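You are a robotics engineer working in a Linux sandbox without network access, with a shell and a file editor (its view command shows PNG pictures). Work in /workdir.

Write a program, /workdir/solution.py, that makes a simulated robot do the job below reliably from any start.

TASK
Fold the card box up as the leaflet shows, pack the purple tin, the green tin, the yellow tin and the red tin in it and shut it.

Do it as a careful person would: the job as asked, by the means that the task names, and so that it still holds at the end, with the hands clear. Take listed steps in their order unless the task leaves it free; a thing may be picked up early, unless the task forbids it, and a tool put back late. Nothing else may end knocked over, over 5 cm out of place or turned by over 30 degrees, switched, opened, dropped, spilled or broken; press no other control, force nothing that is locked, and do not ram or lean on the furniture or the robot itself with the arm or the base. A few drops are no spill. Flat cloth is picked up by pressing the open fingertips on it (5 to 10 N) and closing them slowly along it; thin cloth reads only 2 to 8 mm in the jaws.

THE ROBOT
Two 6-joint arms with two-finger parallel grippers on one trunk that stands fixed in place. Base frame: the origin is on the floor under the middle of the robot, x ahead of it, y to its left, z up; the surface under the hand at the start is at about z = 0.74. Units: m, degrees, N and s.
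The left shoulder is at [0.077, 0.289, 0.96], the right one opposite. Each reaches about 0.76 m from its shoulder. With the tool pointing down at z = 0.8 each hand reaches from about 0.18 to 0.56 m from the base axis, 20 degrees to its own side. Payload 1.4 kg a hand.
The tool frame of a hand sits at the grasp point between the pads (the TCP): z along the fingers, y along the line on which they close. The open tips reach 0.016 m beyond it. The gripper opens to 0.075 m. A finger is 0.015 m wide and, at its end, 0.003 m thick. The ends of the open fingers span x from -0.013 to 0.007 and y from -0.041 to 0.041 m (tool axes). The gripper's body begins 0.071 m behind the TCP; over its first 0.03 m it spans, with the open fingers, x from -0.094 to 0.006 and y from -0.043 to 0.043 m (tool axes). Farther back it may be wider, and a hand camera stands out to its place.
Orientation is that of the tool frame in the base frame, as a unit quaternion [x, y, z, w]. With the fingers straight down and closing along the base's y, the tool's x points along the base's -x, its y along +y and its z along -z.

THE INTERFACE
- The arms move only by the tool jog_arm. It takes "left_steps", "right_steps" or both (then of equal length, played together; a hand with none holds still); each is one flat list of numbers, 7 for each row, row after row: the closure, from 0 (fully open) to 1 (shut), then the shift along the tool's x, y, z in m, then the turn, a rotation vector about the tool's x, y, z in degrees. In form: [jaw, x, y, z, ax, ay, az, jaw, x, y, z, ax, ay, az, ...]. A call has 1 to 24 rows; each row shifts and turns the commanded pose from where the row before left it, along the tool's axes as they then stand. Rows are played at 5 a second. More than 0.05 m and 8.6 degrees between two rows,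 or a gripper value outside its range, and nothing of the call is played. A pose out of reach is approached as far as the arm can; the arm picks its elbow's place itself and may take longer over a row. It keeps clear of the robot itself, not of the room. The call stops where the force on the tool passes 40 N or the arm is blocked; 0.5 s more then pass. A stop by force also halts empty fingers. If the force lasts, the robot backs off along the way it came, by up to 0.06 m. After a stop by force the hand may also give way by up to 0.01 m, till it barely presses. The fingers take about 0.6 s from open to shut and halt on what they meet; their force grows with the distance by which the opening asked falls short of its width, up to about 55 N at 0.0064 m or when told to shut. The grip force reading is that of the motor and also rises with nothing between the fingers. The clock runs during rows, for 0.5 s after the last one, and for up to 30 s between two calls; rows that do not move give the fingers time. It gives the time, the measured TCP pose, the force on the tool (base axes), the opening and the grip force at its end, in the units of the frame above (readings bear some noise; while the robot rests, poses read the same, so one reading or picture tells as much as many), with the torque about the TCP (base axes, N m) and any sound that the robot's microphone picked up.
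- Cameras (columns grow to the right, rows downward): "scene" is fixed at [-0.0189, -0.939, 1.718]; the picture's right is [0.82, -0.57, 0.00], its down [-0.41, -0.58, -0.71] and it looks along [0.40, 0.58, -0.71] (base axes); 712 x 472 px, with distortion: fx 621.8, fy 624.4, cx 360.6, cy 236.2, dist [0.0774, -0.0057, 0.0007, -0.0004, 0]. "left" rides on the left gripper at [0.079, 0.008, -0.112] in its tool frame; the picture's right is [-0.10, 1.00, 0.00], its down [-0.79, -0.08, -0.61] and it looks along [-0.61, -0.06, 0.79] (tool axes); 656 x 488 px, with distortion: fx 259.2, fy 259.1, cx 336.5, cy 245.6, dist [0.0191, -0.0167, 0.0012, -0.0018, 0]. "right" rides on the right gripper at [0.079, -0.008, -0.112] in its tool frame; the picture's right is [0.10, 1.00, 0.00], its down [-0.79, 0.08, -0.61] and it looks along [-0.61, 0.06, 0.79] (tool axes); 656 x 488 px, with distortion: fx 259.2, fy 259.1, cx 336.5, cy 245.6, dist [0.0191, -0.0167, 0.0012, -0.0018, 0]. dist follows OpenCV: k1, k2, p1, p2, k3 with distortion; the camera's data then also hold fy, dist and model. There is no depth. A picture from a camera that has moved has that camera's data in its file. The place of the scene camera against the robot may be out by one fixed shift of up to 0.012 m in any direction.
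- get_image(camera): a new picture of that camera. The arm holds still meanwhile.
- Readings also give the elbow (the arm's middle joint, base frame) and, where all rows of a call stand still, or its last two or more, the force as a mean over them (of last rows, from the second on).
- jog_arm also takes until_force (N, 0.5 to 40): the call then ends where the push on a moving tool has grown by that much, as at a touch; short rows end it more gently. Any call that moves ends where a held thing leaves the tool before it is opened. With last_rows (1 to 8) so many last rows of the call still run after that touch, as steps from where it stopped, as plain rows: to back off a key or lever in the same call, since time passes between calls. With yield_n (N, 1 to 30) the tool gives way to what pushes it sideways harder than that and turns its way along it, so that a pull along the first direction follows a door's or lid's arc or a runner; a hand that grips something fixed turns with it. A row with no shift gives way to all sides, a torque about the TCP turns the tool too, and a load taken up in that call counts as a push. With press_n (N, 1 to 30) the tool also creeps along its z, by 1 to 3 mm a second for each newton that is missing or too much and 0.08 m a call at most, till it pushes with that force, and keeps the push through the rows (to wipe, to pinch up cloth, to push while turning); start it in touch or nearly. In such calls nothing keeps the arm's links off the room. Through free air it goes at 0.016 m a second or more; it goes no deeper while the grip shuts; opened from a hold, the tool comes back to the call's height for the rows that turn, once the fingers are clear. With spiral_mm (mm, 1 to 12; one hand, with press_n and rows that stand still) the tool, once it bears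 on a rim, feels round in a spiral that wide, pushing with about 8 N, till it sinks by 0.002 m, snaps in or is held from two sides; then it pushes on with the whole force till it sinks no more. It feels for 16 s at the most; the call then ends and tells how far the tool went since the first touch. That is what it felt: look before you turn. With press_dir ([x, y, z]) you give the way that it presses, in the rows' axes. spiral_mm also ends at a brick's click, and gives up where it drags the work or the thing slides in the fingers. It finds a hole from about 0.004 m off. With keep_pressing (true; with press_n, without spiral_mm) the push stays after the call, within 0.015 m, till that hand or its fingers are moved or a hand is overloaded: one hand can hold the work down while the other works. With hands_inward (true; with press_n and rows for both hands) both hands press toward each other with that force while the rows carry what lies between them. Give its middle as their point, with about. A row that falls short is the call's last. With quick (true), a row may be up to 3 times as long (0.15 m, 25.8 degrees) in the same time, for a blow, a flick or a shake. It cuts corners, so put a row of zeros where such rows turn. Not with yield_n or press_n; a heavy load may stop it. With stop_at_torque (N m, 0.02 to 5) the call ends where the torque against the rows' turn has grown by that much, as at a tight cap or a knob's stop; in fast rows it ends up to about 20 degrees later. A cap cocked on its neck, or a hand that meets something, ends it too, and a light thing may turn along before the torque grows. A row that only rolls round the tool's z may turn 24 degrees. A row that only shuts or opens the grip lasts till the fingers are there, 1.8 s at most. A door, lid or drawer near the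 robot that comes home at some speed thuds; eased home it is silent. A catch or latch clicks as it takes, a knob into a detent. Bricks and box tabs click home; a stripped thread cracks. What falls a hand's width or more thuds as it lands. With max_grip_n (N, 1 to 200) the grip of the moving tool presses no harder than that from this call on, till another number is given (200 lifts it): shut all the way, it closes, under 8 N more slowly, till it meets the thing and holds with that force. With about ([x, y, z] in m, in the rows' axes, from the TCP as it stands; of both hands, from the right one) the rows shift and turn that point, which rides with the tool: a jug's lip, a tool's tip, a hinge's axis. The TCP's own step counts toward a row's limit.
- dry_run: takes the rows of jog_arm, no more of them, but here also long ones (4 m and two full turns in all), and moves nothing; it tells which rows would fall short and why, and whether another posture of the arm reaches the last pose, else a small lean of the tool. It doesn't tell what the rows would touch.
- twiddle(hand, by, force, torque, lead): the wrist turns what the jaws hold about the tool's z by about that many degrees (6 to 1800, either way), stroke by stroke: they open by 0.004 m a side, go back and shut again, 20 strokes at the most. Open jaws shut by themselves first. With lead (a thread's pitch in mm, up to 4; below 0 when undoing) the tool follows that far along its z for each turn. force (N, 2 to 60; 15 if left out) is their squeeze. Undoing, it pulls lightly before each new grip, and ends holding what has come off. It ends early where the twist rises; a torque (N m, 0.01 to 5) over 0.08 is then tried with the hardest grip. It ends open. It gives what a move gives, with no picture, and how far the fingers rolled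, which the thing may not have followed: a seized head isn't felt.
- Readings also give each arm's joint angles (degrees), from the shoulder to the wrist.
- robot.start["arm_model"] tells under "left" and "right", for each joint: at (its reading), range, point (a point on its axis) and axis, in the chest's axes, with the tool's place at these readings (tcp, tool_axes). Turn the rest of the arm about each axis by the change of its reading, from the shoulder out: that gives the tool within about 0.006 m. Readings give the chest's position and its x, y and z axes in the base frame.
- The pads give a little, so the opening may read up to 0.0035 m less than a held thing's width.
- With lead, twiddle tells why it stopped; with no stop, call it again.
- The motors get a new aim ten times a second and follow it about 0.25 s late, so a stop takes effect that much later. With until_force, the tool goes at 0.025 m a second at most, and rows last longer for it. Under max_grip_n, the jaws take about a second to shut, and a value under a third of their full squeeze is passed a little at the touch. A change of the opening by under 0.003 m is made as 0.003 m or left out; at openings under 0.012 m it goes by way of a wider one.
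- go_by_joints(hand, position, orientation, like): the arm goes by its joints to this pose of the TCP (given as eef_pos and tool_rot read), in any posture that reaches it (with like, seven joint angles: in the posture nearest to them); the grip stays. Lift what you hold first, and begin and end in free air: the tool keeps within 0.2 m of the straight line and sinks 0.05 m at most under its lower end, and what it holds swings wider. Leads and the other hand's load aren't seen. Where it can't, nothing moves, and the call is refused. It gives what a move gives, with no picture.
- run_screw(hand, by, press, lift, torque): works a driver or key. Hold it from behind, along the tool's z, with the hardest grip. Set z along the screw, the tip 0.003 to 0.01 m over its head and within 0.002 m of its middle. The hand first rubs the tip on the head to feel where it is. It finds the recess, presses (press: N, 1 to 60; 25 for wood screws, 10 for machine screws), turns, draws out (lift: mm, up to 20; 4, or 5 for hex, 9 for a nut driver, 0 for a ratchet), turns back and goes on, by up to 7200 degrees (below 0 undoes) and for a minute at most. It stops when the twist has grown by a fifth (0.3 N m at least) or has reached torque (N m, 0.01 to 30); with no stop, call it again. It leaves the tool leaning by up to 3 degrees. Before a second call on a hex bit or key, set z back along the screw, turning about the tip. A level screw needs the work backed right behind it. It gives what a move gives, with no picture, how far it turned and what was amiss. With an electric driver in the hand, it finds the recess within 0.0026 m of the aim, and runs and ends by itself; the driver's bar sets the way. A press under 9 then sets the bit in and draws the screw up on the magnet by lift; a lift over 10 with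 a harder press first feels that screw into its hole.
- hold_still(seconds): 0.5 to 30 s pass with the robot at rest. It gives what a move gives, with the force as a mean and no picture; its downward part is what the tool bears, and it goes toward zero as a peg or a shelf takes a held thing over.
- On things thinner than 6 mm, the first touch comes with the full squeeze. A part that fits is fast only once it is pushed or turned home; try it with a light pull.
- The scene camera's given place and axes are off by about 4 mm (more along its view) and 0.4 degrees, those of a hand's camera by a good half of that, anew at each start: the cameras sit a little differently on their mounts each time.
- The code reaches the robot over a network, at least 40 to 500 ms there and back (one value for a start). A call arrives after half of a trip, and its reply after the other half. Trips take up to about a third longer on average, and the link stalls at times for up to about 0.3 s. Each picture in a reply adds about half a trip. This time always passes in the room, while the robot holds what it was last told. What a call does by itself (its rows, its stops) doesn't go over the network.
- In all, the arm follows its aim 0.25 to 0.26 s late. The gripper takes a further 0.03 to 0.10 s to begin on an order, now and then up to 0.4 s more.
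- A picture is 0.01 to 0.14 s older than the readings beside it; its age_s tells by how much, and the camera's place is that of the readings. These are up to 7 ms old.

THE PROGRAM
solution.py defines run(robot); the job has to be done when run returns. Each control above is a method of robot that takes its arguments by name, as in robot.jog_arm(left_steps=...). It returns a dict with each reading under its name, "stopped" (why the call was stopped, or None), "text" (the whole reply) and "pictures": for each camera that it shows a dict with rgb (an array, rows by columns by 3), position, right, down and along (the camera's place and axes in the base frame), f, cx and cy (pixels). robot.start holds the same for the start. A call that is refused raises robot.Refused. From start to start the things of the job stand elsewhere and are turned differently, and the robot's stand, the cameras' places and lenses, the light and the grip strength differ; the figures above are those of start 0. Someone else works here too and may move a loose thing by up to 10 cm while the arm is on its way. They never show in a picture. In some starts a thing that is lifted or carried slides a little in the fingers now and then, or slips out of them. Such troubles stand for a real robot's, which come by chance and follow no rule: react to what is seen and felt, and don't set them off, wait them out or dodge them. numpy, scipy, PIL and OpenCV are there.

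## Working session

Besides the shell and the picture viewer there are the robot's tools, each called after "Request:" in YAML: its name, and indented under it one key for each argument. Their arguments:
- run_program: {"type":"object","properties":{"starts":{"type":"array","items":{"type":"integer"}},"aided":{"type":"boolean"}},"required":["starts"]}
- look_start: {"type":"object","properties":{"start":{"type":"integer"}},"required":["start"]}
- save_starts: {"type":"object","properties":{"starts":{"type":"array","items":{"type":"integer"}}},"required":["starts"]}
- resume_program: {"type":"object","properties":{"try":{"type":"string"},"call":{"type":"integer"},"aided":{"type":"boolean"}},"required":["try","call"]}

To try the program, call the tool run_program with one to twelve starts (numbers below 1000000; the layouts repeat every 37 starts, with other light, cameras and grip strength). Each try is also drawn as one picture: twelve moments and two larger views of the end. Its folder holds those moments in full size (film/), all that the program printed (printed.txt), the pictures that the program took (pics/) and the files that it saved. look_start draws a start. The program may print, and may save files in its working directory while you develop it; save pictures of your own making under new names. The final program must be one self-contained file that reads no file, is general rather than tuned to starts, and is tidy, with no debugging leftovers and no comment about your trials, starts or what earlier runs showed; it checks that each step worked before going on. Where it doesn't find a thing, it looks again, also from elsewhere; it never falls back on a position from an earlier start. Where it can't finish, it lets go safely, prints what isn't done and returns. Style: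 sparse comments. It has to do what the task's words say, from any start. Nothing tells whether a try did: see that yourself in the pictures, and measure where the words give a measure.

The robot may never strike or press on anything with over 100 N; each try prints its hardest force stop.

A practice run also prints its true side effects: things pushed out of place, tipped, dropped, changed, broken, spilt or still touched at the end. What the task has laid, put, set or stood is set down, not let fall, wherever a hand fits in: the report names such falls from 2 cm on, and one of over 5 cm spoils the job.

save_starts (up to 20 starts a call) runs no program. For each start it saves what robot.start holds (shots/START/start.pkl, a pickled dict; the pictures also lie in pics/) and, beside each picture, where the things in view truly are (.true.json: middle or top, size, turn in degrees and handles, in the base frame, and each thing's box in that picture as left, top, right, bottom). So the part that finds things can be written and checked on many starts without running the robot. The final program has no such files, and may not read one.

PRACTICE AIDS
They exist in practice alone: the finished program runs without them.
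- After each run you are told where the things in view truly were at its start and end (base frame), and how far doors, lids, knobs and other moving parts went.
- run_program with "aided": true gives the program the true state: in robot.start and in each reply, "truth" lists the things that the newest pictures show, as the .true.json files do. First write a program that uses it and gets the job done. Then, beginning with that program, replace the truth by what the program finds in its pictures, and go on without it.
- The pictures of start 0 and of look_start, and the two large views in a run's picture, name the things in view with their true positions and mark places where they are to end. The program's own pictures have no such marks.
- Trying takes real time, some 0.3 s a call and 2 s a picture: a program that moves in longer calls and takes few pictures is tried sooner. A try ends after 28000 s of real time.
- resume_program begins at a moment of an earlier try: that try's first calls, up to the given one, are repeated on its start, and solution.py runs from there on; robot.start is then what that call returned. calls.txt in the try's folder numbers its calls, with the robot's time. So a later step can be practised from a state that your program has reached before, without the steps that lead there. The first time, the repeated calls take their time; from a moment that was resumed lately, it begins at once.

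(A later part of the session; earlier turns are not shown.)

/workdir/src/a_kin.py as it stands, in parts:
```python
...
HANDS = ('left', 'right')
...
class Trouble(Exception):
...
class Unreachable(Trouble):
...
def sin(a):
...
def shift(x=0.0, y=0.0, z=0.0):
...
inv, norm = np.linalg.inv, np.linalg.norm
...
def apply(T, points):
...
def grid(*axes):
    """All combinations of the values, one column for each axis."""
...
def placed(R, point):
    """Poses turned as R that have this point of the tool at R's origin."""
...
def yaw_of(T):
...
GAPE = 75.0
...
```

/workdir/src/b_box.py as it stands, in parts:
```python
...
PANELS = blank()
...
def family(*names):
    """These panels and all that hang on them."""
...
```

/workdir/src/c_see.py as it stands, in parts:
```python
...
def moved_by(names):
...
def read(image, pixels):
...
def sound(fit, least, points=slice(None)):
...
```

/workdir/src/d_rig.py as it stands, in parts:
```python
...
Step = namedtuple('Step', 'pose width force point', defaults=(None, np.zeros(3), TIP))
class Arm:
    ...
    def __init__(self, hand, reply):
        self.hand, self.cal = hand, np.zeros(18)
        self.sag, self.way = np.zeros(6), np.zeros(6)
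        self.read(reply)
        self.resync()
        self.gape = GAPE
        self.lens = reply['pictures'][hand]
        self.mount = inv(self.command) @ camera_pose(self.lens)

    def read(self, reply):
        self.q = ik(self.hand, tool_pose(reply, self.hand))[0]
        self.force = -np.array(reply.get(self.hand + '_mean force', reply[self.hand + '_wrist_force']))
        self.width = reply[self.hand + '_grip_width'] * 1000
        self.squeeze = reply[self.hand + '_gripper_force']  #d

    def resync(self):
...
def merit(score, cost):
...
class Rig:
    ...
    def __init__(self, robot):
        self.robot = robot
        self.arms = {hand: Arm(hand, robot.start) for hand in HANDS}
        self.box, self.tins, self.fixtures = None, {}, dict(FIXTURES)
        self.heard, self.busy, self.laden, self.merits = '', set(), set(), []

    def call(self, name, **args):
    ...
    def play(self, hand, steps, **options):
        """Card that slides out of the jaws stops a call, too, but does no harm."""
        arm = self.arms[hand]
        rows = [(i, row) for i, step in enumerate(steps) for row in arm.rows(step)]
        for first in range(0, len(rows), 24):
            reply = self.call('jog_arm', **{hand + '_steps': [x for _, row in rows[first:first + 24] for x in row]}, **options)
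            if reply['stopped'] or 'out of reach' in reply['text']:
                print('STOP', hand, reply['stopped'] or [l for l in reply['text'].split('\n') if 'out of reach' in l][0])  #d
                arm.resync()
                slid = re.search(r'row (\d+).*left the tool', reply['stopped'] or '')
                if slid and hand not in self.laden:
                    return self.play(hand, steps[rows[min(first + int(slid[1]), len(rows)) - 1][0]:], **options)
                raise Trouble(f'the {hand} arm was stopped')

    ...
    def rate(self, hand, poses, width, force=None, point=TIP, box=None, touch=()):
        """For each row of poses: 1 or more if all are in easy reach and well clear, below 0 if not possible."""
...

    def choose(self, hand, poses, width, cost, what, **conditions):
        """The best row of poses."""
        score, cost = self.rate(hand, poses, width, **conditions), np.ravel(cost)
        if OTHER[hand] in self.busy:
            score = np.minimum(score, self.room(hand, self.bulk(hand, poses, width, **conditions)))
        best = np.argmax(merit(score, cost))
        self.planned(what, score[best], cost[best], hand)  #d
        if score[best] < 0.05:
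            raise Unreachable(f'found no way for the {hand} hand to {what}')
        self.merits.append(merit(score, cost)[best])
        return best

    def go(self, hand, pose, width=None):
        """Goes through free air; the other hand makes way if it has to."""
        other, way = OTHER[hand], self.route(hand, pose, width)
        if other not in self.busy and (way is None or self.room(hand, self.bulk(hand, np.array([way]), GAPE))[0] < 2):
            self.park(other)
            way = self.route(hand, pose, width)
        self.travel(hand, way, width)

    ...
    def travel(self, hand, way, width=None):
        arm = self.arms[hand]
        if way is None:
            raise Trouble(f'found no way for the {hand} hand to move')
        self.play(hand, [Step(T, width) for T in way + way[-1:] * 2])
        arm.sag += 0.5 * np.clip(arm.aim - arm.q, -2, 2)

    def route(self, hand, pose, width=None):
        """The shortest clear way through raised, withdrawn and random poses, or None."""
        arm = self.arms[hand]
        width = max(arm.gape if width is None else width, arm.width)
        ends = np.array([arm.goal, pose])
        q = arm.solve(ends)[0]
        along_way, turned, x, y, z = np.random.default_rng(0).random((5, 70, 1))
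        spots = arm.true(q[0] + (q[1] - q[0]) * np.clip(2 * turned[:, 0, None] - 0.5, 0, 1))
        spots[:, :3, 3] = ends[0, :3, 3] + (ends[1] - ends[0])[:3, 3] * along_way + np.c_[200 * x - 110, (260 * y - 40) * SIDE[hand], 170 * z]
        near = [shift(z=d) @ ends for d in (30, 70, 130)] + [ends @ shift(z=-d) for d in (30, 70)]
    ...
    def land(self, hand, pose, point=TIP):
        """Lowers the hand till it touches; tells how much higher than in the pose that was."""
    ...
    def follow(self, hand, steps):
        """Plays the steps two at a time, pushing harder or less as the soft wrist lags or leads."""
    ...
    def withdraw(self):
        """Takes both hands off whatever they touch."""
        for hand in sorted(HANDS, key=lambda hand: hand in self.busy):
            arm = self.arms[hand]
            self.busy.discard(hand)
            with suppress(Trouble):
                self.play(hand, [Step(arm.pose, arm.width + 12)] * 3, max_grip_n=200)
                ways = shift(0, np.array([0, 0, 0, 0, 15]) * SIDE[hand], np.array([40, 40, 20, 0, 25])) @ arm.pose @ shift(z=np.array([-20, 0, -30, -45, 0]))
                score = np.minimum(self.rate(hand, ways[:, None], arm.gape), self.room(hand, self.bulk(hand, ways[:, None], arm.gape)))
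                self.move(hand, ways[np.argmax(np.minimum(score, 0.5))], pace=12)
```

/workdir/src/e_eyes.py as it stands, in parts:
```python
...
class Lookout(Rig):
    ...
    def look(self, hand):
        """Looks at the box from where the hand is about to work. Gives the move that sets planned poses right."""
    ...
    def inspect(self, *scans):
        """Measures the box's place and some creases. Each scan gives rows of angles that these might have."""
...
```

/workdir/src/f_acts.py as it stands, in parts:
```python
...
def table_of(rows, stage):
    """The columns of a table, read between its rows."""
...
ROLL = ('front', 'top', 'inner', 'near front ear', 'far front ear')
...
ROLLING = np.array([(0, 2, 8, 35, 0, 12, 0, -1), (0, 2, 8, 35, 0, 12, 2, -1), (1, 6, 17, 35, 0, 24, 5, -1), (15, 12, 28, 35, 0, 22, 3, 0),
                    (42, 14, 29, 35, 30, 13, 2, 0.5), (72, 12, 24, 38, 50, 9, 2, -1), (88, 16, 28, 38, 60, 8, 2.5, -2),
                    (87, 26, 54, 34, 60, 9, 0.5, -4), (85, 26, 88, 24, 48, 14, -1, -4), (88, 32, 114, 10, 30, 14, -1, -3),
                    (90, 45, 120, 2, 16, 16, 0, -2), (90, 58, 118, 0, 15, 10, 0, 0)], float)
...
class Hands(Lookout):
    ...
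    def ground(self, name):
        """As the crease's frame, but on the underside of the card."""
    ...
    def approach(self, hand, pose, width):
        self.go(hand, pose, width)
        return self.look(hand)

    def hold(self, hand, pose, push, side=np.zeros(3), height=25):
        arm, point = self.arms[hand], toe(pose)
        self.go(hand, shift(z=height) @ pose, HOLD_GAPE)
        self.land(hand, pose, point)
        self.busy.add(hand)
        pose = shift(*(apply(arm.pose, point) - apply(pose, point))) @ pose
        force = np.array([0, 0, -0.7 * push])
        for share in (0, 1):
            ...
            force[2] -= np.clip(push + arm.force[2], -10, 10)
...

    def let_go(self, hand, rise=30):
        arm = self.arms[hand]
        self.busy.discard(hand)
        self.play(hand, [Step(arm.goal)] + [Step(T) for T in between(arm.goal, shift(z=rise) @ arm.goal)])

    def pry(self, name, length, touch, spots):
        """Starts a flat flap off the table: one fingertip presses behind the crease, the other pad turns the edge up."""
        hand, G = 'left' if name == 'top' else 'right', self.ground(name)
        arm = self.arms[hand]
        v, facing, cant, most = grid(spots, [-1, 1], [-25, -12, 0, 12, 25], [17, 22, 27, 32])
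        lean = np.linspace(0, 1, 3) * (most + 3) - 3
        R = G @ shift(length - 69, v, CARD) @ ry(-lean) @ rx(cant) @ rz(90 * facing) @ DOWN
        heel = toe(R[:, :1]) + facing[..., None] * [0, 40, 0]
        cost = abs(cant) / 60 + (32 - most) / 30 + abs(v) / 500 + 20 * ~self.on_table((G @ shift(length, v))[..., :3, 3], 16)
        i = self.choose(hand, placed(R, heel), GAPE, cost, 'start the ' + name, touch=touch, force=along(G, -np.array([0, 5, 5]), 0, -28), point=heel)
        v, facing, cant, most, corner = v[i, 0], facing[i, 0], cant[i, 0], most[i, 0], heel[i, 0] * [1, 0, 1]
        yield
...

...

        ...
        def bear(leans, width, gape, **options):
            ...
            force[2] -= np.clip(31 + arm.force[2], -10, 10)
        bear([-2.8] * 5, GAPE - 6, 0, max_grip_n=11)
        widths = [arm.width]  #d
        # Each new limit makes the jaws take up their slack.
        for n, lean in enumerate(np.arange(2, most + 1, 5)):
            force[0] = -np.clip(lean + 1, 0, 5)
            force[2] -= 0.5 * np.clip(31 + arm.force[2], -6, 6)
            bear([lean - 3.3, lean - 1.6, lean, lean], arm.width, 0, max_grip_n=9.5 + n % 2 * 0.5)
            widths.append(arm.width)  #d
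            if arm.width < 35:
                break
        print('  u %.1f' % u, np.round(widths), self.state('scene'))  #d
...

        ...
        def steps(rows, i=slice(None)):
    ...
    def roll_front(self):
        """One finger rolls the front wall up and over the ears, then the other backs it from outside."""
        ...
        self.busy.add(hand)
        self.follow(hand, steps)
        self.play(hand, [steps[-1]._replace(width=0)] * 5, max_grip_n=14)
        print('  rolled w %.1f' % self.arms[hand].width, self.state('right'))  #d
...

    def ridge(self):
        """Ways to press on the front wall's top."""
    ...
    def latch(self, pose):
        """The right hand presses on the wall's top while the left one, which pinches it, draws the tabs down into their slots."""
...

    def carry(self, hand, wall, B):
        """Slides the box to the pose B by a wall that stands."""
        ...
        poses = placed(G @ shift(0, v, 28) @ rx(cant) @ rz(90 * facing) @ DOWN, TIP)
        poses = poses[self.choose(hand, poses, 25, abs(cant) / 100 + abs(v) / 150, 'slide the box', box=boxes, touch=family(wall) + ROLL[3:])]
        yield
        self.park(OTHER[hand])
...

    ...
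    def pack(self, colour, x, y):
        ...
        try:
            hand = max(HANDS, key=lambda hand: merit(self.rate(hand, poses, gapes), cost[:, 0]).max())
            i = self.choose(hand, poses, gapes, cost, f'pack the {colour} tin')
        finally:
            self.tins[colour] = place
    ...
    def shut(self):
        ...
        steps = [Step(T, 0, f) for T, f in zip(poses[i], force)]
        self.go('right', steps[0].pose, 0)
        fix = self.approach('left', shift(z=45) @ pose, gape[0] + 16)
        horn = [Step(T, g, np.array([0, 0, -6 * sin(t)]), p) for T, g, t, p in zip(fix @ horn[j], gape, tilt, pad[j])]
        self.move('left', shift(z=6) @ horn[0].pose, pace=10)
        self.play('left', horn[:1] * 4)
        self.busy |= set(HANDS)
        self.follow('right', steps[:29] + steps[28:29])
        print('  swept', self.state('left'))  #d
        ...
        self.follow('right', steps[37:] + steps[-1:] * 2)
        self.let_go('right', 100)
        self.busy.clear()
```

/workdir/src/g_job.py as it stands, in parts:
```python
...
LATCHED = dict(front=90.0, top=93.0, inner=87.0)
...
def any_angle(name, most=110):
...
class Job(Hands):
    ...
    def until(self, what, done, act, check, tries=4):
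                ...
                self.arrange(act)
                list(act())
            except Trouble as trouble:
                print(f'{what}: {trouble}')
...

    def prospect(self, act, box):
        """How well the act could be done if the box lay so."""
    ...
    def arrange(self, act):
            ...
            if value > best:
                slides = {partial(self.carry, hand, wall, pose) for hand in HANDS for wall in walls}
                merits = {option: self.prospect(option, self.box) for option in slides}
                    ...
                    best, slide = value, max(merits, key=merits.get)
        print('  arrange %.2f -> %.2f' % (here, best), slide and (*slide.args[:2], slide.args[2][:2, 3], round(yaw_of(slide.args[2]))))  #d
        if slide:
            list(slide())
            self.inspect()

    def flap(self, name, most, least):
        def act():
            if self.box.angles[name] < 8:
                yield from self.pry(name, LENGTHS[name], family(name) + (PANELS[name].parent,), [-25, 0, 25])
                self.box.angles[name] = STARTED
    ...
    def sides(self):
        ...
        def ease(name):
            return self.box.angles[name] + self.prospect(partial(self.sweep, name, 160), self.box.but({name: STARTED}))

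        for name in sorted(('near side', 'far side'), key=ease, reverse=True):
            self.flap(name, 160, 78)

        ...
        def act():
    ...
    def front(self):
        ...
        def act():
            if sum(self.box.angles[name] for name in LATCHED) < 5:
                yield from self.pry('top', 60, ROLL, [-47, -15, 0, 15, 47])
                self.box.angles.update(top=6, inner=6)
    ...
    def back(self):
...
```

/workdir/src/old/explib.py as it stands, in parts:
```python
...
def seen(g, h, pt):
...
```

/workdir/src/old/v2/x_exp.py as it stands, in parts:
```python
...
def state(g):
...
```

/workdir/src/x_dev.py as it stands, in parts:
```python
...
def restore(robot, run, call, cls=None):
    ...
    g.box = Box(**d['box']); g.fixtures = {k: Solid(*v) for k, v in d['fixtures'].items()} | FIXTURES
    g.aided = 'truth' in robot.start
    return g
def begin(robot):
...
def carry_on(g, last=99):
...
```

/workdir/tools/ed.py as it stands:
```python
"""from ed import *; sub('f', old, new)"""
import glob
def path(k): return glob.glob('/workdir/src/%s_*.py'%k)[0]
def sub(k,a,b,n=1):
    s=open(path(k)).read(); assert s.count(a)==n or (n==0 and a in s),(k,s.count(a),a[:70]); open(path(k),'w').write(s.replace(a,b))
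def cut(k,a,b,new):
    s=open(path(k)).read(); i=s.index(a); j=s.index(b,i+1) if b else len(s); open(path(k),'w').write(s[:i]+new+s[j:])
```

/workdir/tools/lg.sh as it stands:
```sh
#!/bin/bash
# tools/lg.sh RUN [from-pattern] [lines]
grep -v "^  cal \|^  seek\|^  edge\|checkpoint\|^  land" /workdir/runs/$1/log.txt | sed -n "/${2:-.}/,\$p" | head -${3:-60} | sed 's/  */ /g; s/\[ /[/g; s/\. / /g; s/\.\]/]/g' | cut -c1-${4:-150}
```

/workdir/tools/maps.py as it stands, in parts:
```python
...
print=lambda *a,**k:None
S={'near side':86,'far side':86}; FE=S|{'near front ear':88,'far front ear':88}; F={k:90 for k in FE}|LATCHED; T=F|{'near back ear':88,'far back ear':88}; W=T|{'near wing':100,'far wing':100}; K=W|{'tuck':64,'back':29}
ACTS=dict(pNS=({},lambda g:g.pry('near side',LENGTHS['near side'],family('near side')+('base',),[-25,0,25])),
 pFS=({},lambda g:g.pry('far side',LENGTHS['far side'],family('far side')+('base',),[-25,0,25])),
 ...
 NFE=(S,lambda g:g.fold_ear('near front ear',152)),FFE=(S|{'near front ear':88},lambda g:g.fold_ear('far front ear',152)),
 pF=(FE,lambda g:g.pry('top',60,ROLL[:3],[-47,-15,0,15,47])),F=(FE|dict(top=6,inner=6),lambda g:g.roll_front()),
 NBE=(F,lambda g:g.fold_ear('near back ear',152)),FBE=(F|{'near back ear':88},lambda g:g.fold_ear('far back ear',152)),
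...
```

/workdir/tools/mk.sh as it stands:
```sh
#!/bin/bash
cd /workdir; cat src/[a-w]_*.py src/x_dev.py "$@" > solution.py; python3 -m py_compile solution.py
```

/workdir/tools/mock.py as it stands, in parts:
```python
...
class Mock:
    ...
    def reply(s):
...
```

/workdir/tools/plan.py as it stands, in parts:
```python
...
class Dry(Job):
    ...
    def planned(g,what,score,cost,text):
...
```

```bash
cd /workdir/tools; cat > /tmp/e.py <<'E'
from ed import *
# --- rig
sub('d', """        self.resync()
        self.gape = GAPE
""", """        self.resync()
        self.gape, self.astray = GAPE, False
""")
sub('d', """        self.width = reply[self.hand + '_grip_width'] * 1000
""", """        self.width, self.posture = reply[self.hand + '_grip_width'] * 1000, reply[self.hand + '_joint angles']
""")
sub('d', "self.heard, self.busy, self.laden, self.merits = '', set(), set(), []", "self.heard, self.busy, self.laden, self.merits = '', {}, set(), []")
sub('d', """                arm.resync()
                slid =""", """                arm.resync()
                for each in self.arms.values():
                    each.astray = True
                slid =""")
sub('d', """        self.play(hand, [Step(T, width) for T in way + way[-1:] * 2])
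        arm.sag += 0.5 * np.clip(arm.aim - arm.q, -2, 2)
""", """        self.play(hand, [Step(T, width) for T in way + way[-1:] * 2])
        if arm.astray or abs(arm.aim - arm.q).max() > 2:
            print('  astray', hand, arm.astray, (arm.aim - arm.q).round(1))  #d
            # Rows are relative, so after a stop the commanded pose is set anew.
            with suppress(self.robot.Refused):
                quaternion = Rotation.from_matrix(arm.command[:3, :3]).as_quat()
                self.call('go_by_joints', hand=hand, position=list(arm.command[:3, 3] / 1000), orientation=list(quaternion), like=list(arm.posture))
                self.play(hand, [Step(way[-1])] * 2)
                arm.astray = False
            print('  astray', hand, arm.astray, (arm.aim - arm.q).round(1))  #d
        arm.sag = np.clip(arm.sag + 0.5 * (arm.aim - arm.q), -0.8, 0.8)
""")
cut('d', "    def choose(self", "    def go(self", '''    def choose(self, hands, poses, width, cost, what, **conditions):
        """The best of these hands and its best row of poses."""
        scores = np.array([self.rate(hand, poses, width, **conditions) for hand in hands])
        merits = merit(scores, np.ravel(cost))
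        best = np.unravel_index(np.argmax(merits), merits.shape)
        self.planned(what, scores[best], np.ravel(cost)[best[1]], hands[best[0]])  #d
        if scores[best] < 0.05:
            raise Unreachable('found no way to ' + what)
        self.merits.append(merits[best])
        return hands[best[0]], best[1]

''')
sub('d', """        for hand in sorted(HANDS, key=lambda hand: hand in self.busy):
            arm = self.arms[hand]
            self.busy.discard(hand)
""", """        for hand in sorted(HANDS, key=lambda hand: self.busy.get(hand) == 'holds'):
            arm = self.arms[hand]
            self.busy.pop(hand, None)
""")
# --- acts
sub('f', """        self.go(hand, pose, width)
        return self.look(hand)
""", """        self.go(hand, pose, width)
        self.busy[hand] = 'works'
        return self.look(hand)
""")
sub('f', """        self.busy.add(hand)
        pose = shift(*(apply(arm.pose, point)""", """        self.busy[hand] = 'holds'
        pose = shift(*(apply(arm.pose, point)""")
sub('f', "        self.busy.discard(hand)\n", "        self.busy.pop(hand, None)\n")
sub('f', "        self.busy.add(hand)\n        self.follow(hand, steps)\n", "        self.follow(hand, steps)\n")
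sub('f', "        self.go('right', steps[0].pose, 0)\n", "        self.go('right', steps[0].pose, 0)\n        self.busy['right'] = 'holds'\n")
sub('f', "        self.busy |= set(HANDS)\n", "")
sub('f', "        self.let_go('right', 100)\n        self.busy.clear()\n", "        self.let_go('right', 100)\n")
sub('f', """        hand, G = 'left' if name == 'top' else 'right', self.ground(name)
        arm = self.arms[hand]
        v, facing, cant, most = grid(spots, [-1, 1], [-25, -12, 0, 12, 25], [17, 22, 27, 32])
""", """        G = self.ground(name)
        v, facing, cant, most = grid(spots, [-1, 1], [-25, -12, 0, 12, 25], leans)
""")
sub('f', "    def pry(self, name, length, touch, spots):", "    def pry(self, name, length, touch, spots, leans):")
sub('f', "(32 - most) / 30", "(max(leans) - most) / 30")
sub('f', "        i = self.choose(hand, placed(R, heel), GAPE,", "        hand, i = self.choose(HANDS, placed(R, heel), GAPE,")
sub('f', """        v, facing, cant, most, corner = v[i, 0],""", """        arm, v, facing, cant, most, corner = self.arms[hand], v[i, 0],""")
sub('f', """        bear([-2.8] * 5, GAPE - 6, 0, max_grip_n=11)
        widths = [arm.width]  #d
        # Each new limit makes the jaws take up their slack.
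""", """        # Each new limit makes the jaws take up their slack.
        widths = []  #d
        for n, lean in enumerate((-2.8, -2, -1.2)):
            bear([lean] * 5, min(length - u, GAPE), 0, max_grip_n=11 + n % 2)
            widths.append(arm.width)  #d
            if arm.width < length - u + 1:
                break
""")
sub('f', "        poses = poses[self.choose(hand, poses, 25, abs(cant) / 100 + abs(v) / 150, 'slide the box', box=boxes, touch=family(wall) + ROLL[3:])]\n",
 "        hand, i = self.choose(HANDS, poses, 25, abs(cant) / 100 + abs(v) / 150, 'slide the box', box=boxes, touch=family(wall) + ROLL[3:])\n        poses = poses[i]\n")
sub('f', "    def carry(self, hand, wall, B):", "    def carry(self, wall, B):")
sub('f', """            hand = max(HANDS, key=lambda hand: merit(self.rate(hand, poses, gapes), cost[:, 0]).max())
            i = self.choose(hand, poses, gapes, cost, f'pack the {colour} tin')
""", """            hand, i = self.choose(HANDS, poses, gapes, cost, f'pack the {colour} tin')
""")
# --- job
sub('g', "slides = {partial(self.carry, hand, wall, pose) for hand in HANDS for wall in walls}", "slides = [partial(self.carry, wall, pose) for wall in walls]")
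sub('g', "slide and (*slide.args[:2], slide.args[2][:2, 3], round(yaw_of(slide.args[2])))", "slide and (slide.args[0], slide.args[1][:2, 3], round(yaw_of(slide.args[1])))")
sub('g', "            list(slide())\n", "            self.perform(slide)\n")
sub('g', "                list(act())\n", "                self.perform(act)\n")
sub('g', "    def prospect(self, act, box):", "    def perform(self, act):\n        list(act())\n        self.busy.clear()\n\n    def prospect(self, act, box):")
sub('g', "(PANELS[name].parent,), [-25, 0, 25])", "(PANELS[name].parent,), [-25, 0, 25], [17, 22, 27, 32])")
sub('g', "160), self", "148), self")
sub('g', "self.flap(name, 160, 78)", "self.flap(name, 148, 72)")
sub('g', "ROLL, [-47, -15, 0, 15, 47])", "ROLL, [-47, -15, 0, 15, 47], [27, 32, 37])")
sub('x', "    g.aided = 'truth' in robot.start\n    return g", "    g.aided = 'truth' in robot.start; g.busy = dict(g.busy) if isinstance(g.busy, dict) else {}\n    for a in g.arms.values(): a.astray = getattr(a, 'astray', False)\n    return g")
E
python3 /tmp/e.py; sed -i "s/\[-25,0,25\])/[-25,0,25],[17,22,27,32])/g; s/pF=(FE,lambda g:g.pry('top',60,ROLL\[:3\],\[-47,-15,0,15,47\]))/pF=(FE,lambda g:g.pry('top',60,ROLL,[-47,-15,0,15,47],[32,37])),pF0=({},lambda g:g.pry('top',60,ROLL,[-47,-15,0,15,47],[32,37]))/" maps.py; cd ..; export OMP_NUM_THREADS=1; python3 tools/maps.py pF,pF0; python3 tools/maps.py why pF 412 -70 -5
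```

```text
Traceback (most recent call last):
  File "/tmp/e.py", line 1, in <module>
    from ed import *
ModuleNotFoundError: No module named 'ed'
Traceback (most recent call last):
  File "/workdir/tools/maps.py", line 33, in <module>
    out.append('%d '%x+'|'.join(''.join('.' if v is None else 'x' if v<-1 else '-' if v<0 else str(min(int(v*10),9)) for v in [value(act,x,y,yaw) for y in YS]) for yaw in yaws))
                       ~~~~~~~~^^^^^^^^^^^^^^^^^^^^^^^^^^^^^^^^^^^^^^^^^^^^^^^^^^^^^^^^^^^^^^^^^^^^^^^^^^^^^^^^^^^^^^^^^^^^^^^^^^^^^^^^^^^^^^^^^^^^^^^^^^^^^^^^^^^^^^^^^^^^^^^^^
  File "/workdir/tools/maps.py", line 33, in <genexpr>
    out.append('%d '%x+'|'.join(''.join('.' if v is None else 'x' if v<-1 else '-' if v<0 else str(min(int(v*10),9)) for v in [value(act,x,y,yaw) for y in YS]) for yaw in yaws))
                                                                                                                               ~~~~~^^^^^^^^^^^^^
  File "/workdir/tools/maps.py", line 22, in value
    try: next(ACTS[act][1](g)); return min(g.merits)
              ~~~~~~~~~~~~^^^
  File "/workdir/tools/maps.py", line 10, in <lambda>
    pF=(FE,lambda g:g.pry('top',60,ROLL,[-47,-15,0,15,47],[32,37])),pF0=({},lambda g:g.pry('top',60,ROLL,[-47,-15,0,15,47],[32,37])),F=(FE|dict(top=6,inner=6),lambda g:g.roll_front()),
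                    ~~~~~^^^^^^^^^^^^^^^^^^^^^^^^^^^^^^^^^^^^^^^^^
TypeError: Hands.pry() takes 5 positional arguments but 6 were given
Traceback (most recent call last):
  File "/workdir/tools/maps.py", line 28, in <module>
    value(sys.argv[2],*map(float,sys.argv[3:6])); sys.exit()
    ~~~~~^^^^^^^^^^^^^^^^^^^^^^^^^^^^^^^^^^^^^^^
  File "/workdir/tools/maps.py", line 22, in value
    try: next(ACTS[act][1](g)); return min(g.merits)
              ~~~~~~~~~~~~^^^
  File "/workdir/tools/maps.py", line 10, in <lambda>
    pF=(FE,lambda g:g.pry('top',60,ROLL,[-47,-15,0,15,47],[32,37])),pF0=({},lambda g:g.pry('top',60,ROLL,[-47,-15,0,15,47],[32,37])),F=(FE|dict(top=6,inner=6),lambda g:g.roll_front()),
                    ~~~~~^^^^^^^^^^^^^^^^^^^^^^^^^^^^^^^^^^^^^^^^^
TypeError: Hands.pry() takes 5 positional arguments but 6 were given
```

```bash
cd /workdir; cat > tools/e <<'E'
#!/bin/bash
# usage: tools/e <<'E' ... sub(...) ... E
PYTHONPATH=/workdir/tools python3 -c "from ed import *
import sys; exec(sys.stdin.read())"
E
chmod +x tools/e; tools/e < /tmp/e.py; export OMP_NUM_THREADS=1; python3 tools/maps.py pF,pF0; python3 tools/maps.py why pF 412 -70 -5
```

```text
pF y 80..-240 yaws [-15, 0, 15] 0.0s
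470 777763677|777766777|777777777
440 777776777|777777777|777777777
410 777777777|777777777|777777777
380 777777777|777777777|766777777
350 777777777|777777777|666666666
320 777777766|666666666|100111111
290 666776644|424111011|---------
pF0 y 80..-240 yaws [-15, 0, 15] 0.0s
470 999998999|999989999|999899999
440 999999999|999999999|999999999
410 999999999|999999999|999999999
380 999999999|999999999|999999999
350 999999999|999999999|999999999
320 999999999|999999999|999999999
290 999999999|999999999|999999999
  why left near front ear[2]=1.11 far side[2]=1.14 far front ear[2]=1.31
  why right near front ear[2]=1.11 far side[2]=1.14 reach[0]=1.19
  plan start the top 0.96 cost 0.40 left
```

```bash
cd /workdir; tools/e <<'E'
# roll
sub('f', """        *angles, tilt, gape, overlap, push, lift = table_of(ROLLING, stage)
""", """        *angles, tilt, gape, overlap, push, lift = table_of(ROLLING, stage)
        angles = [np.maximum(a, self.box.angles[name]) for name, a in zip(ROLL, angles)]
""")
sub('f', """        z = np.maximum(edge[:, 2] - overlap * sin(heading), 0.5)
""", """        z = np.maximum(edge[:, 2] - overlap * sin(heading), 0.5)
        low = z[0] < 12
        z[:2] = 0.5 if low else z[:2]
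""")
cut('f', "        steps = [Step(*step) for step in zip(shift(z=self.land(hand, poses[0], point[i, 0]))", "    def ridge(self)", '''        if low:
            poses = shift(z=self.land(hand, poses[0], point[i, 0])) @ poses
        steps = [Step(*step) for step in zip(poses, gape, force, point[i])]
        self.follow(hand, steps)
        self.play(hand, [steps[-1]._replace(width=0)] * 5, max_grip_n=14)
        print('  rolled w %.1f' % self.arms[hand].width, self.state('right'))  #d
        if not 4 < self.arms[hand].width < 20:
            raise Trouble('the front wall is not between the fingers')
        loose, self.heard = self.box.angles, ''
        self.box.angles = loose | LATCHED | dict(top=60, inner=120)
        try:
            self.let_go('right')
            self.latch(self.box.pose @ inv(before) @ press)
        finally:
            self.box.angles = loose | (LATCHED if 'click' in self.heard else dict(front=45, top=30, inner=60))

''')
sub('f', "        self.heard, pinch = '', left.goal\n", "        pinch = left.goal\n")
sub('f', "# The front wall's three angles;", "LATCHED = dict(zip(ROLL + ('near side', 'far side'), (90, 93, 87, 90, 90, 90, 90)))\n# The front wall's three angles;")
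sub('g', "LATCHED = dict(front=90.0, top=93.0, inner=87.0)\n", "")
cut('g', "    def front(self):", "    def back(self):", '''    def front(self):
        front, curl = (a[:, 0] for a in grid(np.arange(0, 70, 3), np.arange(0, 140, 4)))
        front, curl = front[curl < 50 + 1.6 * front], curl[curl < 50 + 1.6 * front]
        states = {name: np.r_[row, LATCHED[name]] for name, row in zip(ROLL, (front, 0.3 * curl, 0.7 * curl))}

        def act():
            if sum(self.box.angles[name] for name in states) < 10:
                yield from self.pry('top', 60, ROLL, [-47, -15, 0, 15, 47], [27, 32, 37])
                self.box.angles.update(top=6, inner=10)
            else:
                yield from self.roll_front()

        self.until('fold the front wall', lambda: self.box.angles['front'] > 80, act, lambda: self.inspect(states), 6)
        self.box.angles.update(LATCHED)

''')
sub('g', "['front'] * (self.box.angles['top'] > 75)", "['front'] * (self.box.angles['front'] > 80)")
sub('g', """def any_angle(name, most=110):
    return {name: np.arange(0, most, 1.5)}""", """def any_angle(name, most=110):
    return {name: np.arange(-30 if 'ear' in name else 0, most, 1.5)}""")
# eyes
sub('e', """        return {name: 6 if name in loose else 2.5 for name, angle in self.box.angles.items() if angle or name in loose}""",
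"""        bent = [name for name, angle in self.box.angles.items() if angle or ('ear' in name and self.box.angles[PANELS[name].parent] > 40)]
        return {name: 3 for name in bent} | {name: 6 for name in loose}""")
sub('e', "{name: max(float(angle), 0) for name, angle in fit.box.angles.items()}", "{name: max(float(angle), -30 if 'ear' in name else 0) for name, angle in fit.box.angles.items()}")
sub('e', "all(sound(fit, 6, moved_by(angles)) for angles in scans)", "all(sound(fit, 6, moved_by(angles), 0.62) for angles in scans)")
sub('c', """def sound(fit, least, points=slice(None)):
    return fit is not None and fit.matched[points].sum() >= max(least, 0.5 * fit.seen[points].sum())""", """def sound(fit, least, points=slice(None), share=0.5):
    return fit is not None and fit.matched[points].sum() >= max(least, share * fit.seen[points].sum())""")
E
cat > tmp/r.py <<'E'
def run(robot):
    g = restore(robot, '071_start14', 200); g.next = 3; carry_on(g)
E
tools/mk.sh tmp/r.py; cat tools/fits.py tools/see.py
```

```text
"""python3 tools/fits.py RUNGLOB [kind]: redo saved fits, list errors against truth."""
exec(open('/workdir/tools/see.py').read().split("if __name__")[0])
n=bad=0
for f in sorted(sum([glob.glob('/workdir/runs/%s/see_*.pkl'%r) for r in sys.argv[1].split(',')],[])):
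    g,v,d=load(f)
    if d['kind']!=(sys.argv[2] if len(sys.argv)>2 else 'inspect') or not d['ta']: continue
    if d['kind']=='inspect': g.box.angles.update({k:a for k,a in d['ta'].items() if k in PANELS and g.box.angles[k] and not any(k in s for s in d['scans'])})
    fit=redo(g,v,d); n+=1; name=f.split('/')[-2]+' '+f[-8:-4]
    if fit is None: builtins.print(name,'none'); bad+=1; continue
    names=[k for s in d['scans'] or () for k in s]; D=inv(fit.box.pose)@d['gauge']@d['tbox']
    err={k:fit.box.angles[k]-d['ta'][k] for k in names if k in d['fresh']}
    ok=sound(fit,30) and all(sound(fit,6,moved_by(a)) for a in d['scans'] or ())
    if not ok or max([0]+[abs(e) for e in err.values()])>3 or norm(D[:2,3])>7 and 'box' in d['fresh']:
        bad+=1; builtins.print(name,'ok' if ok else 'REJ','%d/%d'%(fit.matched.sum(),fit.seen.sum()),*['%d/%d'%(fit.matched[moved_by(a)].sum(),fit.seen[moved_by(a)].sum()) for a in d['scans'] or ()],D[:2,3].round(),{k:(round(fit.box.angles[k]),round(d['ta'][k])) for k in err})
builtins.print(n,'fits',bad,'listed')
"""Replays saved looks. load(path) -> (job-like, view, data)."""
exec(open('/workdir/tools/lib.py').read())
def load(path):
    d=pickle.load(open(path,'rb')); v=View.__new__(View); v.lens=dict(d['lens'],rgb=cv2.imdecode(d['jpg'],1)); v.pose=d['pose']; v.top=d['top']
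    h,w=v.lens['rgb'].shape[:2]; v.free=np.where(np.unpackbits(d['free'])[:h*w].reshape(h,w),1,np.nan).astype(np.float32)
    g=Job.__new__(Job); g.box=Box(*d['box']); g.top=d['top']; return g,v,d
def show(v,fit,text='',scale=1,box=None):
    im=v.lens['rgb'][:,:,::-1].copy(); im=(255*(im/np.percentile(im,99.5)).clip(0,1)**0.8).astype(np.uint8); im[np.isnan(v.free),0]//=2
    im=cv2.resize(im,None,fx=scale,fy=scale,interpolation=cv2.INTER_CUBIC)
    if fit is not None:
        o=v.outline(box or fit.box,fit.camera)
        for p,m in zip(o.pixels[o.seen],fit.matched[o.seen]): cv2.circle(im,tuple(((p+.5)*scale*16-8).astype(int)),20,(0,255,0) if m else (0,0,255),-1,cv2.LINE_AA,4)
    cv2.putText(im,text,(3,18),0,0.6,(0,255,255),2); return im
def redo(g,v,d):
    return g.measure(v,d['scans']) if d['kind']=='inspect' else fit_box(v,g.box,CAMERA+PLACE,g.doubts())
if __name__=='__main__':
    ims=[]
    for a in sys.argv[2:]:
        g,v,d=load(glob.glob('/workdir/runs/%s/see_%04d.pkl'%(sys.argv[1],int(a)))[0]); ims.append(show(v,redo(g,v,d) if d['kind']!='tin' else None,a))
    ims+=[ims[0]*0]*(len(ims)%2); cv2.imwrite('/workdir/tmp/m.png',np.vstack([np.hstack(ims[i:i+2]) for i in range(0,len(ims),2)]))
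```

Request:
resume_program:
  try: "071_start14"
  call: 200
  aided: true

```text
start 14: the program ran to its end; ended at 1803 s after 684 calls; force stops 1, the hardest at 44 N; side effects: none; picture: runs/074_start14/film.png
truly, at the start (base frame, m): card box middle [0.42, -0.063, 0.741], turned 176.0 degrees; purple tin middle [0.335, 0.222, 0.75], turned -83.0 degrees; card box inside top [0.42, -0.065, 0.743], turned 176.0 degrees; green tin middle [0.441, 0.176, 0.75], turned -104.0 degrees; yellow tin middle [0.526, 0.184, 0.75], turned -70.0 degrees; red tin middle [0.612, 0.214, 0.75], turned 82.0 degrees; card box right side middle [0.308, -0.056, 0.741], turned to 0.0 degrees (shut 90.0, open 0.0); card box right back ear middle [0.301, -0.168, 0.741], turned to 0.0 degrees (shut 90.0, open 0.0); card box right front ear middle [0.315, 0.056, 0.741], turned to -0.0 degrees (shut 90.0, open 0.0); card box inner wall middle [0.431, 0.106, 0.741], turned to -0.0 degrees (shut 90.0, open 0.0); card box back wall middle [0.413, -0.175, 0.741], turned to -0.0 degrees (shut 90.0, open 0.0); card box right lid wing middle [0.304, -0.279, 0.741], turned to 0.0 degrees (shut 90.0, open 0.0); card box front wall middle [0.427, 0.049, 0.741], turned to -0.0 degrees (shut 90.0, open 0.0); card box wall top middle [0.429, 0.078, 0.741], turned to -0.0 degrees (shut 90.0, open 0.0); card box lid middle [0.406, -0.282, 0.741], turned to 0.0 degrees (shut 90.0, open 0.0); card box left side middle [0.532, -0.07, 0.741], turned to 0.0 degrees (shut 90.0, open 0.0)
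truly, at the end (base frame, m): card box middle [0.428, 0.06, 0.741], turned -172.0 degrees; purple tin middle [0.397, 0.019, 0.753], turned -69.0 degrees; card box inside top [0.428, 0.058, 0.743], turned -172.0 degrees; green tin middle [0.483, 0.067, 0.753], turned -66.0 degrees; yellow tin middle [0.386, 0.075, 0.753], turned -87.0 degrees; red tin middle [0.455, 0.114, 0.753], turned 104.0 degrees; card box lid flap middle [0.451, -0.101, 0.936], turned to 27.7 degrees (shut 90.0, open 0.0); card box wall top middle [0.415, 0.142, 0.793], turned to 81.9 degrees (shut 90.0, open 0.0); card box front wall middle [0.415, 0.146, 0.767], turned to 89.5 degrees (shut 90.0, open 0.0); card box inner wall middle [0.416, 0.139, 0.768], turned to 97.2 degrees (shut 90.0, open 0.0); card box right front ear middle [0.358, 0.134, 0.768], turned to 89.9 degrees (shut 90.0, open 0.0); card box right lid wing middle [0.349, -0.104, 0.84], turned to 6.3 degrees (shut 90.0, open 0.0); card box lid middle [0.45, -0.091, 0.836], turned to 61.1 degrees (shut 90.0, open 0.0); card box left side middle [0.514, 0.072, 0.767], turned to 88.7 degrees (shut 90.0, open 0.0); card box right side middle [0.341, 0.047, 0.767], turned to 88.7 degrees (shut 90.0, open 0.0); card box left lid wing middle [0.526, -0.061, 0.844], turned to 95.4 degrees (shut 90.0, open 0.0)
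truly, parts that move: card box right side turns from 90 (shut) to 0 (open) degrees: 0 at the start, 0 to 138.9 on the way, 88.7 at the end; card box right back ear turns from 90 (shut) to 0 (open) degrees: 0 at the start, -8.8 to 148.8 on the way, 81 at the end; card box right front ear turns from 90 (shut) to 0 (open) degrees: -0 at the start, -8.9 to 148 on the way, 89.9 at the end; card box inner wall turns from 90 (shut) to 0 (open) degrees: -0 at the start, -0 to 122.4 on the way, 97.2 at the end; card box back wall turns from 90 (shut) to 0 (open) degrees: -0 at the start, -0.3 to 90.5 on the way, 24.1 at the end; card box right lid wing turns from 90 (shut) to 0 (open) degrees: 0 at the start, -23.1 to 169.2 on the way, 6.3 at the end; card box front wall turns from 90 (shut) to 0 (open) degrees: -0 at the start, -0.1 to 91.7 on the way, 89.5 at the end; card box wall top turns from 90 (shut) to 0 (open) degrees: -0 at the start, -0.1 to 84.6 on the way, 81.9 at the end
STOP left stopped in row 3 (left hand): the held thing left the tool; the commanded pose is now the measured one
STOP left stopped in row 3 (left hand): the held thing left the tool; the commanded pose is now the measured one
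STOP left stopped in row 3 (left hand): the held thing left the tool; the commanded pose is now the measured one
STOP left stopped in row 3 (left hand): the held thing left the tool; the commanded pose is now the measured one
shut the lid: the right hand is held up
STOP right stopped in row 3 (right hand): the force on the tool passed its limit at 44 N (the readings are from after the stop); the commanded pose is now the me
shut the lid: the right arm was stopped
STOP left stopped in row 3 (left hand): the held thing left the tool; the commanded pose is now the measured one
STOP left stopped in row 3 (left hand): the held thing left the tool; the commanded pose is now the measured one
shut the lid: the right hand is held up
STOP left stopped in row 3 (left hand): the held thing left the tool; the commanded pose is now the measured one
STOP left stopped in row 3 (left hand): the held thing left the tool; the commanded pose is now the measured one
shut the lid: the right hand is held up
NOT DONE shut the lid it did not work out
```

```bash
cd /workdir; tools/lg.sh 074_start14 . 170 170
```

```text
== fold the front wall
 plan start the top 0.44 cost 0.29 right
 v 47 facing -1 cant -12 most 37
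 look #203 right 91/110 fix [1.2 0.2 1.9] d(-3 1 0.1) ffe=88/80 fbe=-0/-7
 u -10.6 [69 66 66 66 65 65 64 63 62] d(-6 -1 -1.0) ns=84 nfe=128 inner=37 top=11 fbe=-7 ffe=80
 inspect #223 right 158/189 28/29 fix [-3.6 1.9 0.8] d(-1 0 0.4) front=-1/-0 top=5/1 inner=11/14 ffe=86/80 fbe=-0/-7
== fold the front wall
 arrange -0.51 -> -0.14 ('near side', array([400., -80]), 5)
 plan slide the box 1.50 cost 0.00 left
 look #226 left 81/115 fix [1 0.6 -0.6] d(-1 -0 0.4) top=5/1 ffe=88/80
 inspect #233 left 161/196 fix [1.3 -1 -0.4] d(-2 0 0.5) top=5/1 inner=10/14 ffe=90/80
 plan press the tabs home 1.01 cost 0.95 work 1.44 hold 1.16 gap 1.01
 plan fold the front wall 1.08 cost 0.48 work 1.08 hold 1.41 gap 1.40
 v [35] facing [-1] cant [-12] [-34]
 look #235 left 196/244 fix [-2.6 0.7 0.2] d(-0 -1 0.2) inner=9/14 ffe=89/80
 hold right [-20 -66 2] tilt 0 [-2 1 -24]
 lag left 4 [6 -7 1] [5 -22 -18]
 lag left 6 [-2 -11 6] [-2 -14 -4]
 lag left 8 [-10 10 -7] [2 -5 1]
 lag left 10 [-10 8 -3] [-1 -2 4]
 lag left 16 [6 -2 6] [2 -3 -2]
 lag left 26 [2 6 -7] [3 0 -9]
 lag left 28 [2 11 -11] [3 0 -12]
 lag left 30 [4 10 -12] [3 0 -23]
 lag left 32 [5 8 -10] [2 0 -26]
 lag left 34 [4 6 -9] [4 0 -26]
 lag left 36 [4 3 -10] [6 0 -28]
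STOP left stopped in row 3 (left hand): the held thing left the tool; the commanded pose is now the measured one
 lag left 38 [-4 -7 1] [0 2 0]
 rolled w 9.5 d(-1 6 0.1) ns=88 nfe=90 inner=121 front=90 top=57 fs=88 fbe=-7
 astray right True [0 0.9 0.6 -2.3 1.2 0.7]
 astray right False [-0.1 -0.1 0.2 0.3 0.7 -0.1]
 look #277 right 39/56 fix [-0.5 4.2 0.5] d(-3 1 0.5) fbe=0/-7
 pressed [0.9 -35.3 57.7] [-3 -0 -31] d(-3 1 0.6) fbe=-7
 down 3 w 8.4 [1 -1 -16] [-3 -0 -32] 
 down 6 w 8.4 [2 -1 -26] [-3 -0 -31] 
 down 9 w 8.7 [3 -2 -29] [-2 -0 -30] 
 down 12 w 8.7 [4 -2 -38] [-3 -0 -29] heard: click, click
 astray left True [0.6 0.4 0.2 -0 1.3 1 ]
 astray left False [0.1 0.4 -0.1 0.1 -0.2 0.3]
 inspect #301 right 117/132 71/81 fix [-1.4 0.6 -0.6] d(-1 -0 0.5) front=87/90 top=89/83 inner=90/96 fs=85/89 fbe=-1/-7
== fold the near back ear
 plan fold the near back ear 1.13 cost 0.15 work 1.50 hold 1.13 gap 1.17
 tilt [42] swing [0] cant [0]
 look #303 right 114/132 fix [-0.4 -1.9 1.3] d(-0 2 0.4) fbe=-1/-7
 hold left [3 18 3] tilt 12 [1 -2 -23]
 over d(-0 2 0.4) nbe=149 inner=96 top=83 fbe=-7
 inspect #329 right 120/152 11/23 fix [-0.1 2.5 -0.2] d(-0 -1 0.3) top=91/83 inner=87/96 nbe=79/81 fbe=-3/-7
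 inspect #332 right 147/167 12/23 fix [0.3 2.2 0.1] d(-0 -0 -0.2) top=92/83 inner=88/96 nbe=79/81 fbe=-1/-7
 inspect #334 right 161/189 14/23 fix [0.2 2.3 -0.4] d(-0 -0 -0.1) top=92/83 inner=87/96 nbe=78/81 fbe=-5/-7
 inspect #336 right 149/185 13/13 fix [-2.9 0.8 1 ] d(2 1 0.1) top=92/83 inner=86/96 nbe=79/81 fbe=-1/-7
== fold the far back ear
 plan fold the far back ear 0.98 cost 0.15 work 1.50 hold 0.98 gap 1.00
 tilt [42] swing [0] cant [0]
 look #338 right 134/146 fix [3.9 0.1 0.7] d(-0 2 -0.1) 
 hold left [-29 49 2] tilt 12 [1 1 -21]
 over d(-1 2 -0.3) inner=96 top=83 fbe=155
 inspect #364 right 131/173 14/23 fix [1.8 1 1.3] d(-4 2 0.5) top=91/83 inner=87/96 ns=87/90 fbe=83/84
 inspect #366 right 121/140 15/23 fix [0.6 0.3 0.5] d(-2 2 -0.1) front=86/90 top=91/83 inner=88/96 fbe=82/84
== fold the back wall
 plan fold the back wall 1.50 cost 0.21 work 1.50 hold 1.50 gap 2.15
 v [0] roll [-135] tilt [45] [40] cant [0]
 look #368 left 138/180 fix [-0 4 -0.2] d(-2 -1 0.5) front=90/90 top=90/83 inner=88/96
 hold right [3 -239 2] tilt 0 [-3 -0 -22]
 over d(-0 -89 0.5) t92 inner=96 back=90 front=90 top=83
 inspect #400 right 233/282 66/77 fix [0.3 -2.1 -0.6] d(-1 2 0.3) front=85/90 top=90/83 inner=89/96 back=32/32
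== lay the lid flat
 plan lay the lid flat 1.50 cost 0.00 work 1.50 hold 1.50 gap 5.44
 hold left [-2 49 3] tilt 0 [-2 2 -16]
 hold right [-20 -235 1] tilt 0 [-2 -0 -9]
 inspect #421 right 163/195 41/45 fix [0.3 3 -0.4] d(0 -0 -0.2) front=83/90 top=88/83 inner=90/96 back=0/0
== fold the near wing
 plan start the near wing 1.50 cost 0.00 right
 v 0 facing -1 cant 0 most 32
 look #424 right 71/76 fix [-2.3 0.4 -0.6] d(1 -1 0.3) top=88/83 inner=90/96
 u -27.7 [69 53 0] d(-1 -0 0.3) inner=96
 inspect #438 right 114/161 15/21 fix [0.4 0.2 -1.6] d(0 -1 -0.2) top=87/83 nw=-8/0
== fold the near wing
 plan start the near wing 1.50 cost 0.00 right
 v 0 facing -1 cant 0 most 32
 look #440 right 63/75 fix [-2.7 -0.2 0.1] d(1 0 0.3) inner=88/96 nw=-6/0
 u -28.3 [65 65 64 64 62 61 59 58] d(-1 -1 0.2) inner=96 nw=54 top=83
 inspect #460 right 146/191 9/9 fix [-8.6 -3.4 0.4] d(-1 3 0.7) inner=87/96 nw=23/26
== fold the near wing
 plan fold the near wing 0.90 cost 0.69 work 1.50 hold 0.90 gap 0.97
 v [5] facing [1] lean [-15] cant [-10] wide [1]
 look #462 right 63/67 fix [-1 1.7 0.2] d(2 1 0.3) inner=87/96
 hold left [-1 -194 4] tilt 45 [0 -0 -24]
 lag right 0 [-10 1 -1] [4 -1 2]
 lag right 2 [-7 3 1] [2 -1 3]
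 lag right 6 [11 -0 2] [7 2 -2]
 lag right 8 [10 -2 1] [9 2 -3]
 lag right 10 [9 -2 2] [7 -2 1]
 over d(4 -3 0.6) t1 inner=96 nw=169 fbe=84
 inspect #488 right 164/222 37/39 fix [4 -3.9 0.5] d(1 1 0.2) top=87/83 inner=90/96 nw=96/96
== fold the far wing
 plan start the far wing 1.50 cost 0.00 right
 v 0 facing -1 cant 0 most 32
 look #490 right 48/49 fix [0.5 0 1.5] d(-0 0 0.4) inner=90/96
 u -25.1 [66 66 65 65 64 62 60 58] d(2 -0 0.4) inner=96 fbe=84 fw=54
 inspect #511 left 108/135 21/21 fix [7.1 4.3 0.8] d(-3 -3 0.3) front=83/90 top=86/83 inner=89/96 fbe=80/84 fw=22/25
== fold the far wing
 arrange 0.07 -> 0.46 ('near side', array([400., 28]), -5)
 plan slide the box 1.50 cost 0.00 left
 look #514 left 122/149 fix [-4.5 -0.3 1.2] d(1 -4 0.4) front=84/90 top=86/83 inner=89/96
 inspect #521 left 165/231 fix [-2.4 -1.9 2.1] d(-0 -5 0.1) front=82/90 top=87/83 inner=90/96
 plan fold the far wing 1.03 cost 0.60 work 1.20 hold 1.08 gap 1.03
 v [-5] facing [-1] lean [-15] cant [0] wide [0]
 look #523 right 48/54 fix [1.2 -4.3 3.7] d(-3 -3 0.1) front=82/90 top=87/83 inner=90/96
 hold left [-30 -200 2] tilt 25 [2 -2 -26]
 lag right 10 [-6 -1 4] [-8 -1 1]
 over d(-3 -3 0.2) t2 nbe=81 inner=96 fw=169
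 inspect #548 left 120/139 18/20 fix [-1.8 -4.1 0.4] d(-2 0 0.2) front=87/90 top=87/83 inner=90/96 fw=92/96
== fold the tuck
 plan start the tuck 1.42 cost 0.25 right
 v -25 facing 1 cant 12 most 32
 look #551 right 95/113 fix [-0.5 -0.7 0.5] d(-0 1 -0.2) top=87/83 fw=91/96
 u -25.9 [66 66 65 64 63 62 60 58] d(0 -1 -0.2) t2 top=83 tuck=54 fw=96
 inspect #571 right 151/216 14/19 fix [0.7 -4.2 1.1] d(-0 2 -0.1) tuck=26/25 fw=90/96
== fold the tuck
 plan fold the tuck 1.49 cost 0.35 work 1.49 hold 1.50 gap 1.82
 v [0] facing [1] lean [-15] cant [0] wide [1]
 look #573 right 140/165 fix [-2.2 0.6 0.4] d(0 2 0.1) front=86/90 fw=90/96
 hold left [3 -160 3] tilt 25 [1 -2 -25]
 over d(1 2 -0.0) t3 ns=89 inner=96 tuck=106 fw=96
 inspect #596 right 209/256 23/25 fix [3.4 -1.6 2.3] d(-0 3 -0.2) tuck=62/57 nbe=85/81 fw=88/96
== fold the back wall
 plan fold the back wall 1.13 cost 0.10 work 1.50 hold 1.13 gap 1.69
 v [0] roll [-90] tilt [45] [40] cant [0]
 look #598 left 142/178 fix [1.8 3.9 0.3] d(-1 -1 0.0) front=91/90 inner=87/96 tuck=62/57 fw=88/96
 hold right [-20 -236 2] tilt 0 [-2 -1 -22]
 over d(-2 -84 -0.2) t88 nbe=89 inner=96 back=88 front=90 tuck=57 fw=96
 inspect #630 right 212/264 54/69 fix [-1.3 -0.9 0.5] d(-0 -1 -0.1) inner=90/96 back=24/25 fw=88/96
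== pack the purple tin
 plan pack the purple tin 1.16 cost 0.00 left
 roll [45] tilt [0] spin [0]
 tin purple 0.46 [0.3 2 ]
 held w 54.3 d(-0 -1 -0.1) inner=96 front=90 fbe=83
 tin purple 0.56 [1.2 2.2]
== pack the green tin
 plan pack the green tin 0.63 cost 0.30 left
 roll [-30] tilt [-24] spin [0]
 tin green 0.20 [-0.1 4.4]
 held w 54.3 d(-0 -1 -0.1) inner=96 front=90 fbe=83 fw=96
 tin green 0.21 [-1.9 5.5]
== pack the yellow tin
 plan pack the yellow tin 0.50 cost 0.07 left
 roll [-60] tilt [0] spin [30]
 tin yellow 0.42 [1.8 -0.5]
 held w 54.3 d(-0 -1 -0.1) inner=96 front=90 fbe=83
 tin yellow 0.20 [2.3 3.1]
== pack the red tin
 plan pack the red tin 0.50 cost 0.30 left
 roll [45] tilt [-24] spin [0]
 tin red 0.39 [2.4 0.6]
 held w 54.3 d(-0 -1 -0.1) inner=96 front=90 fbe=83
 tin red 0.16 [-2.9 0.4]
== shut the lid
 plan shut the lid 0.65 cost 0.29 work 0.65 hold 1.50 gap 0.82
 v [0] roll [0] tilt [30] [16] cant [0] L [0] [0] [0]
 look #698 left 184/202 fix [0.6 1.6 -0.4] d(-1 -2 -0.4) inner=90/96 fw=88/96
 swept d(-1 5 0.2) inner=96 back=90 front=90 lid=61 tuck=57 fw=95
STOP left stopped in row 3 (left hand): the held thing left the tool; the commanded pose is now the measured one
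STOP left stopped in row 3 (left hand): the held thing left the tool; the commanded pose is now the measured one
STOP left stopped in row 3 (left hand): the held thing left the tool; the commanded pose is now the measured one
 horn d(-3 5 0.4) nbe=89 inner=96 back=82 front=90 lid=61 tuck=84 fw=95
 lag right 0 [5 31 -12] [-2 6 -20]
shut the lid: the right hand is held up
 astray right True [-0.4 0.1 4.2 -4.7 -2.3 -0.6]
 astray right False [0.2 -0.5 0.6 -0.3 -0.5 -0 ]
```

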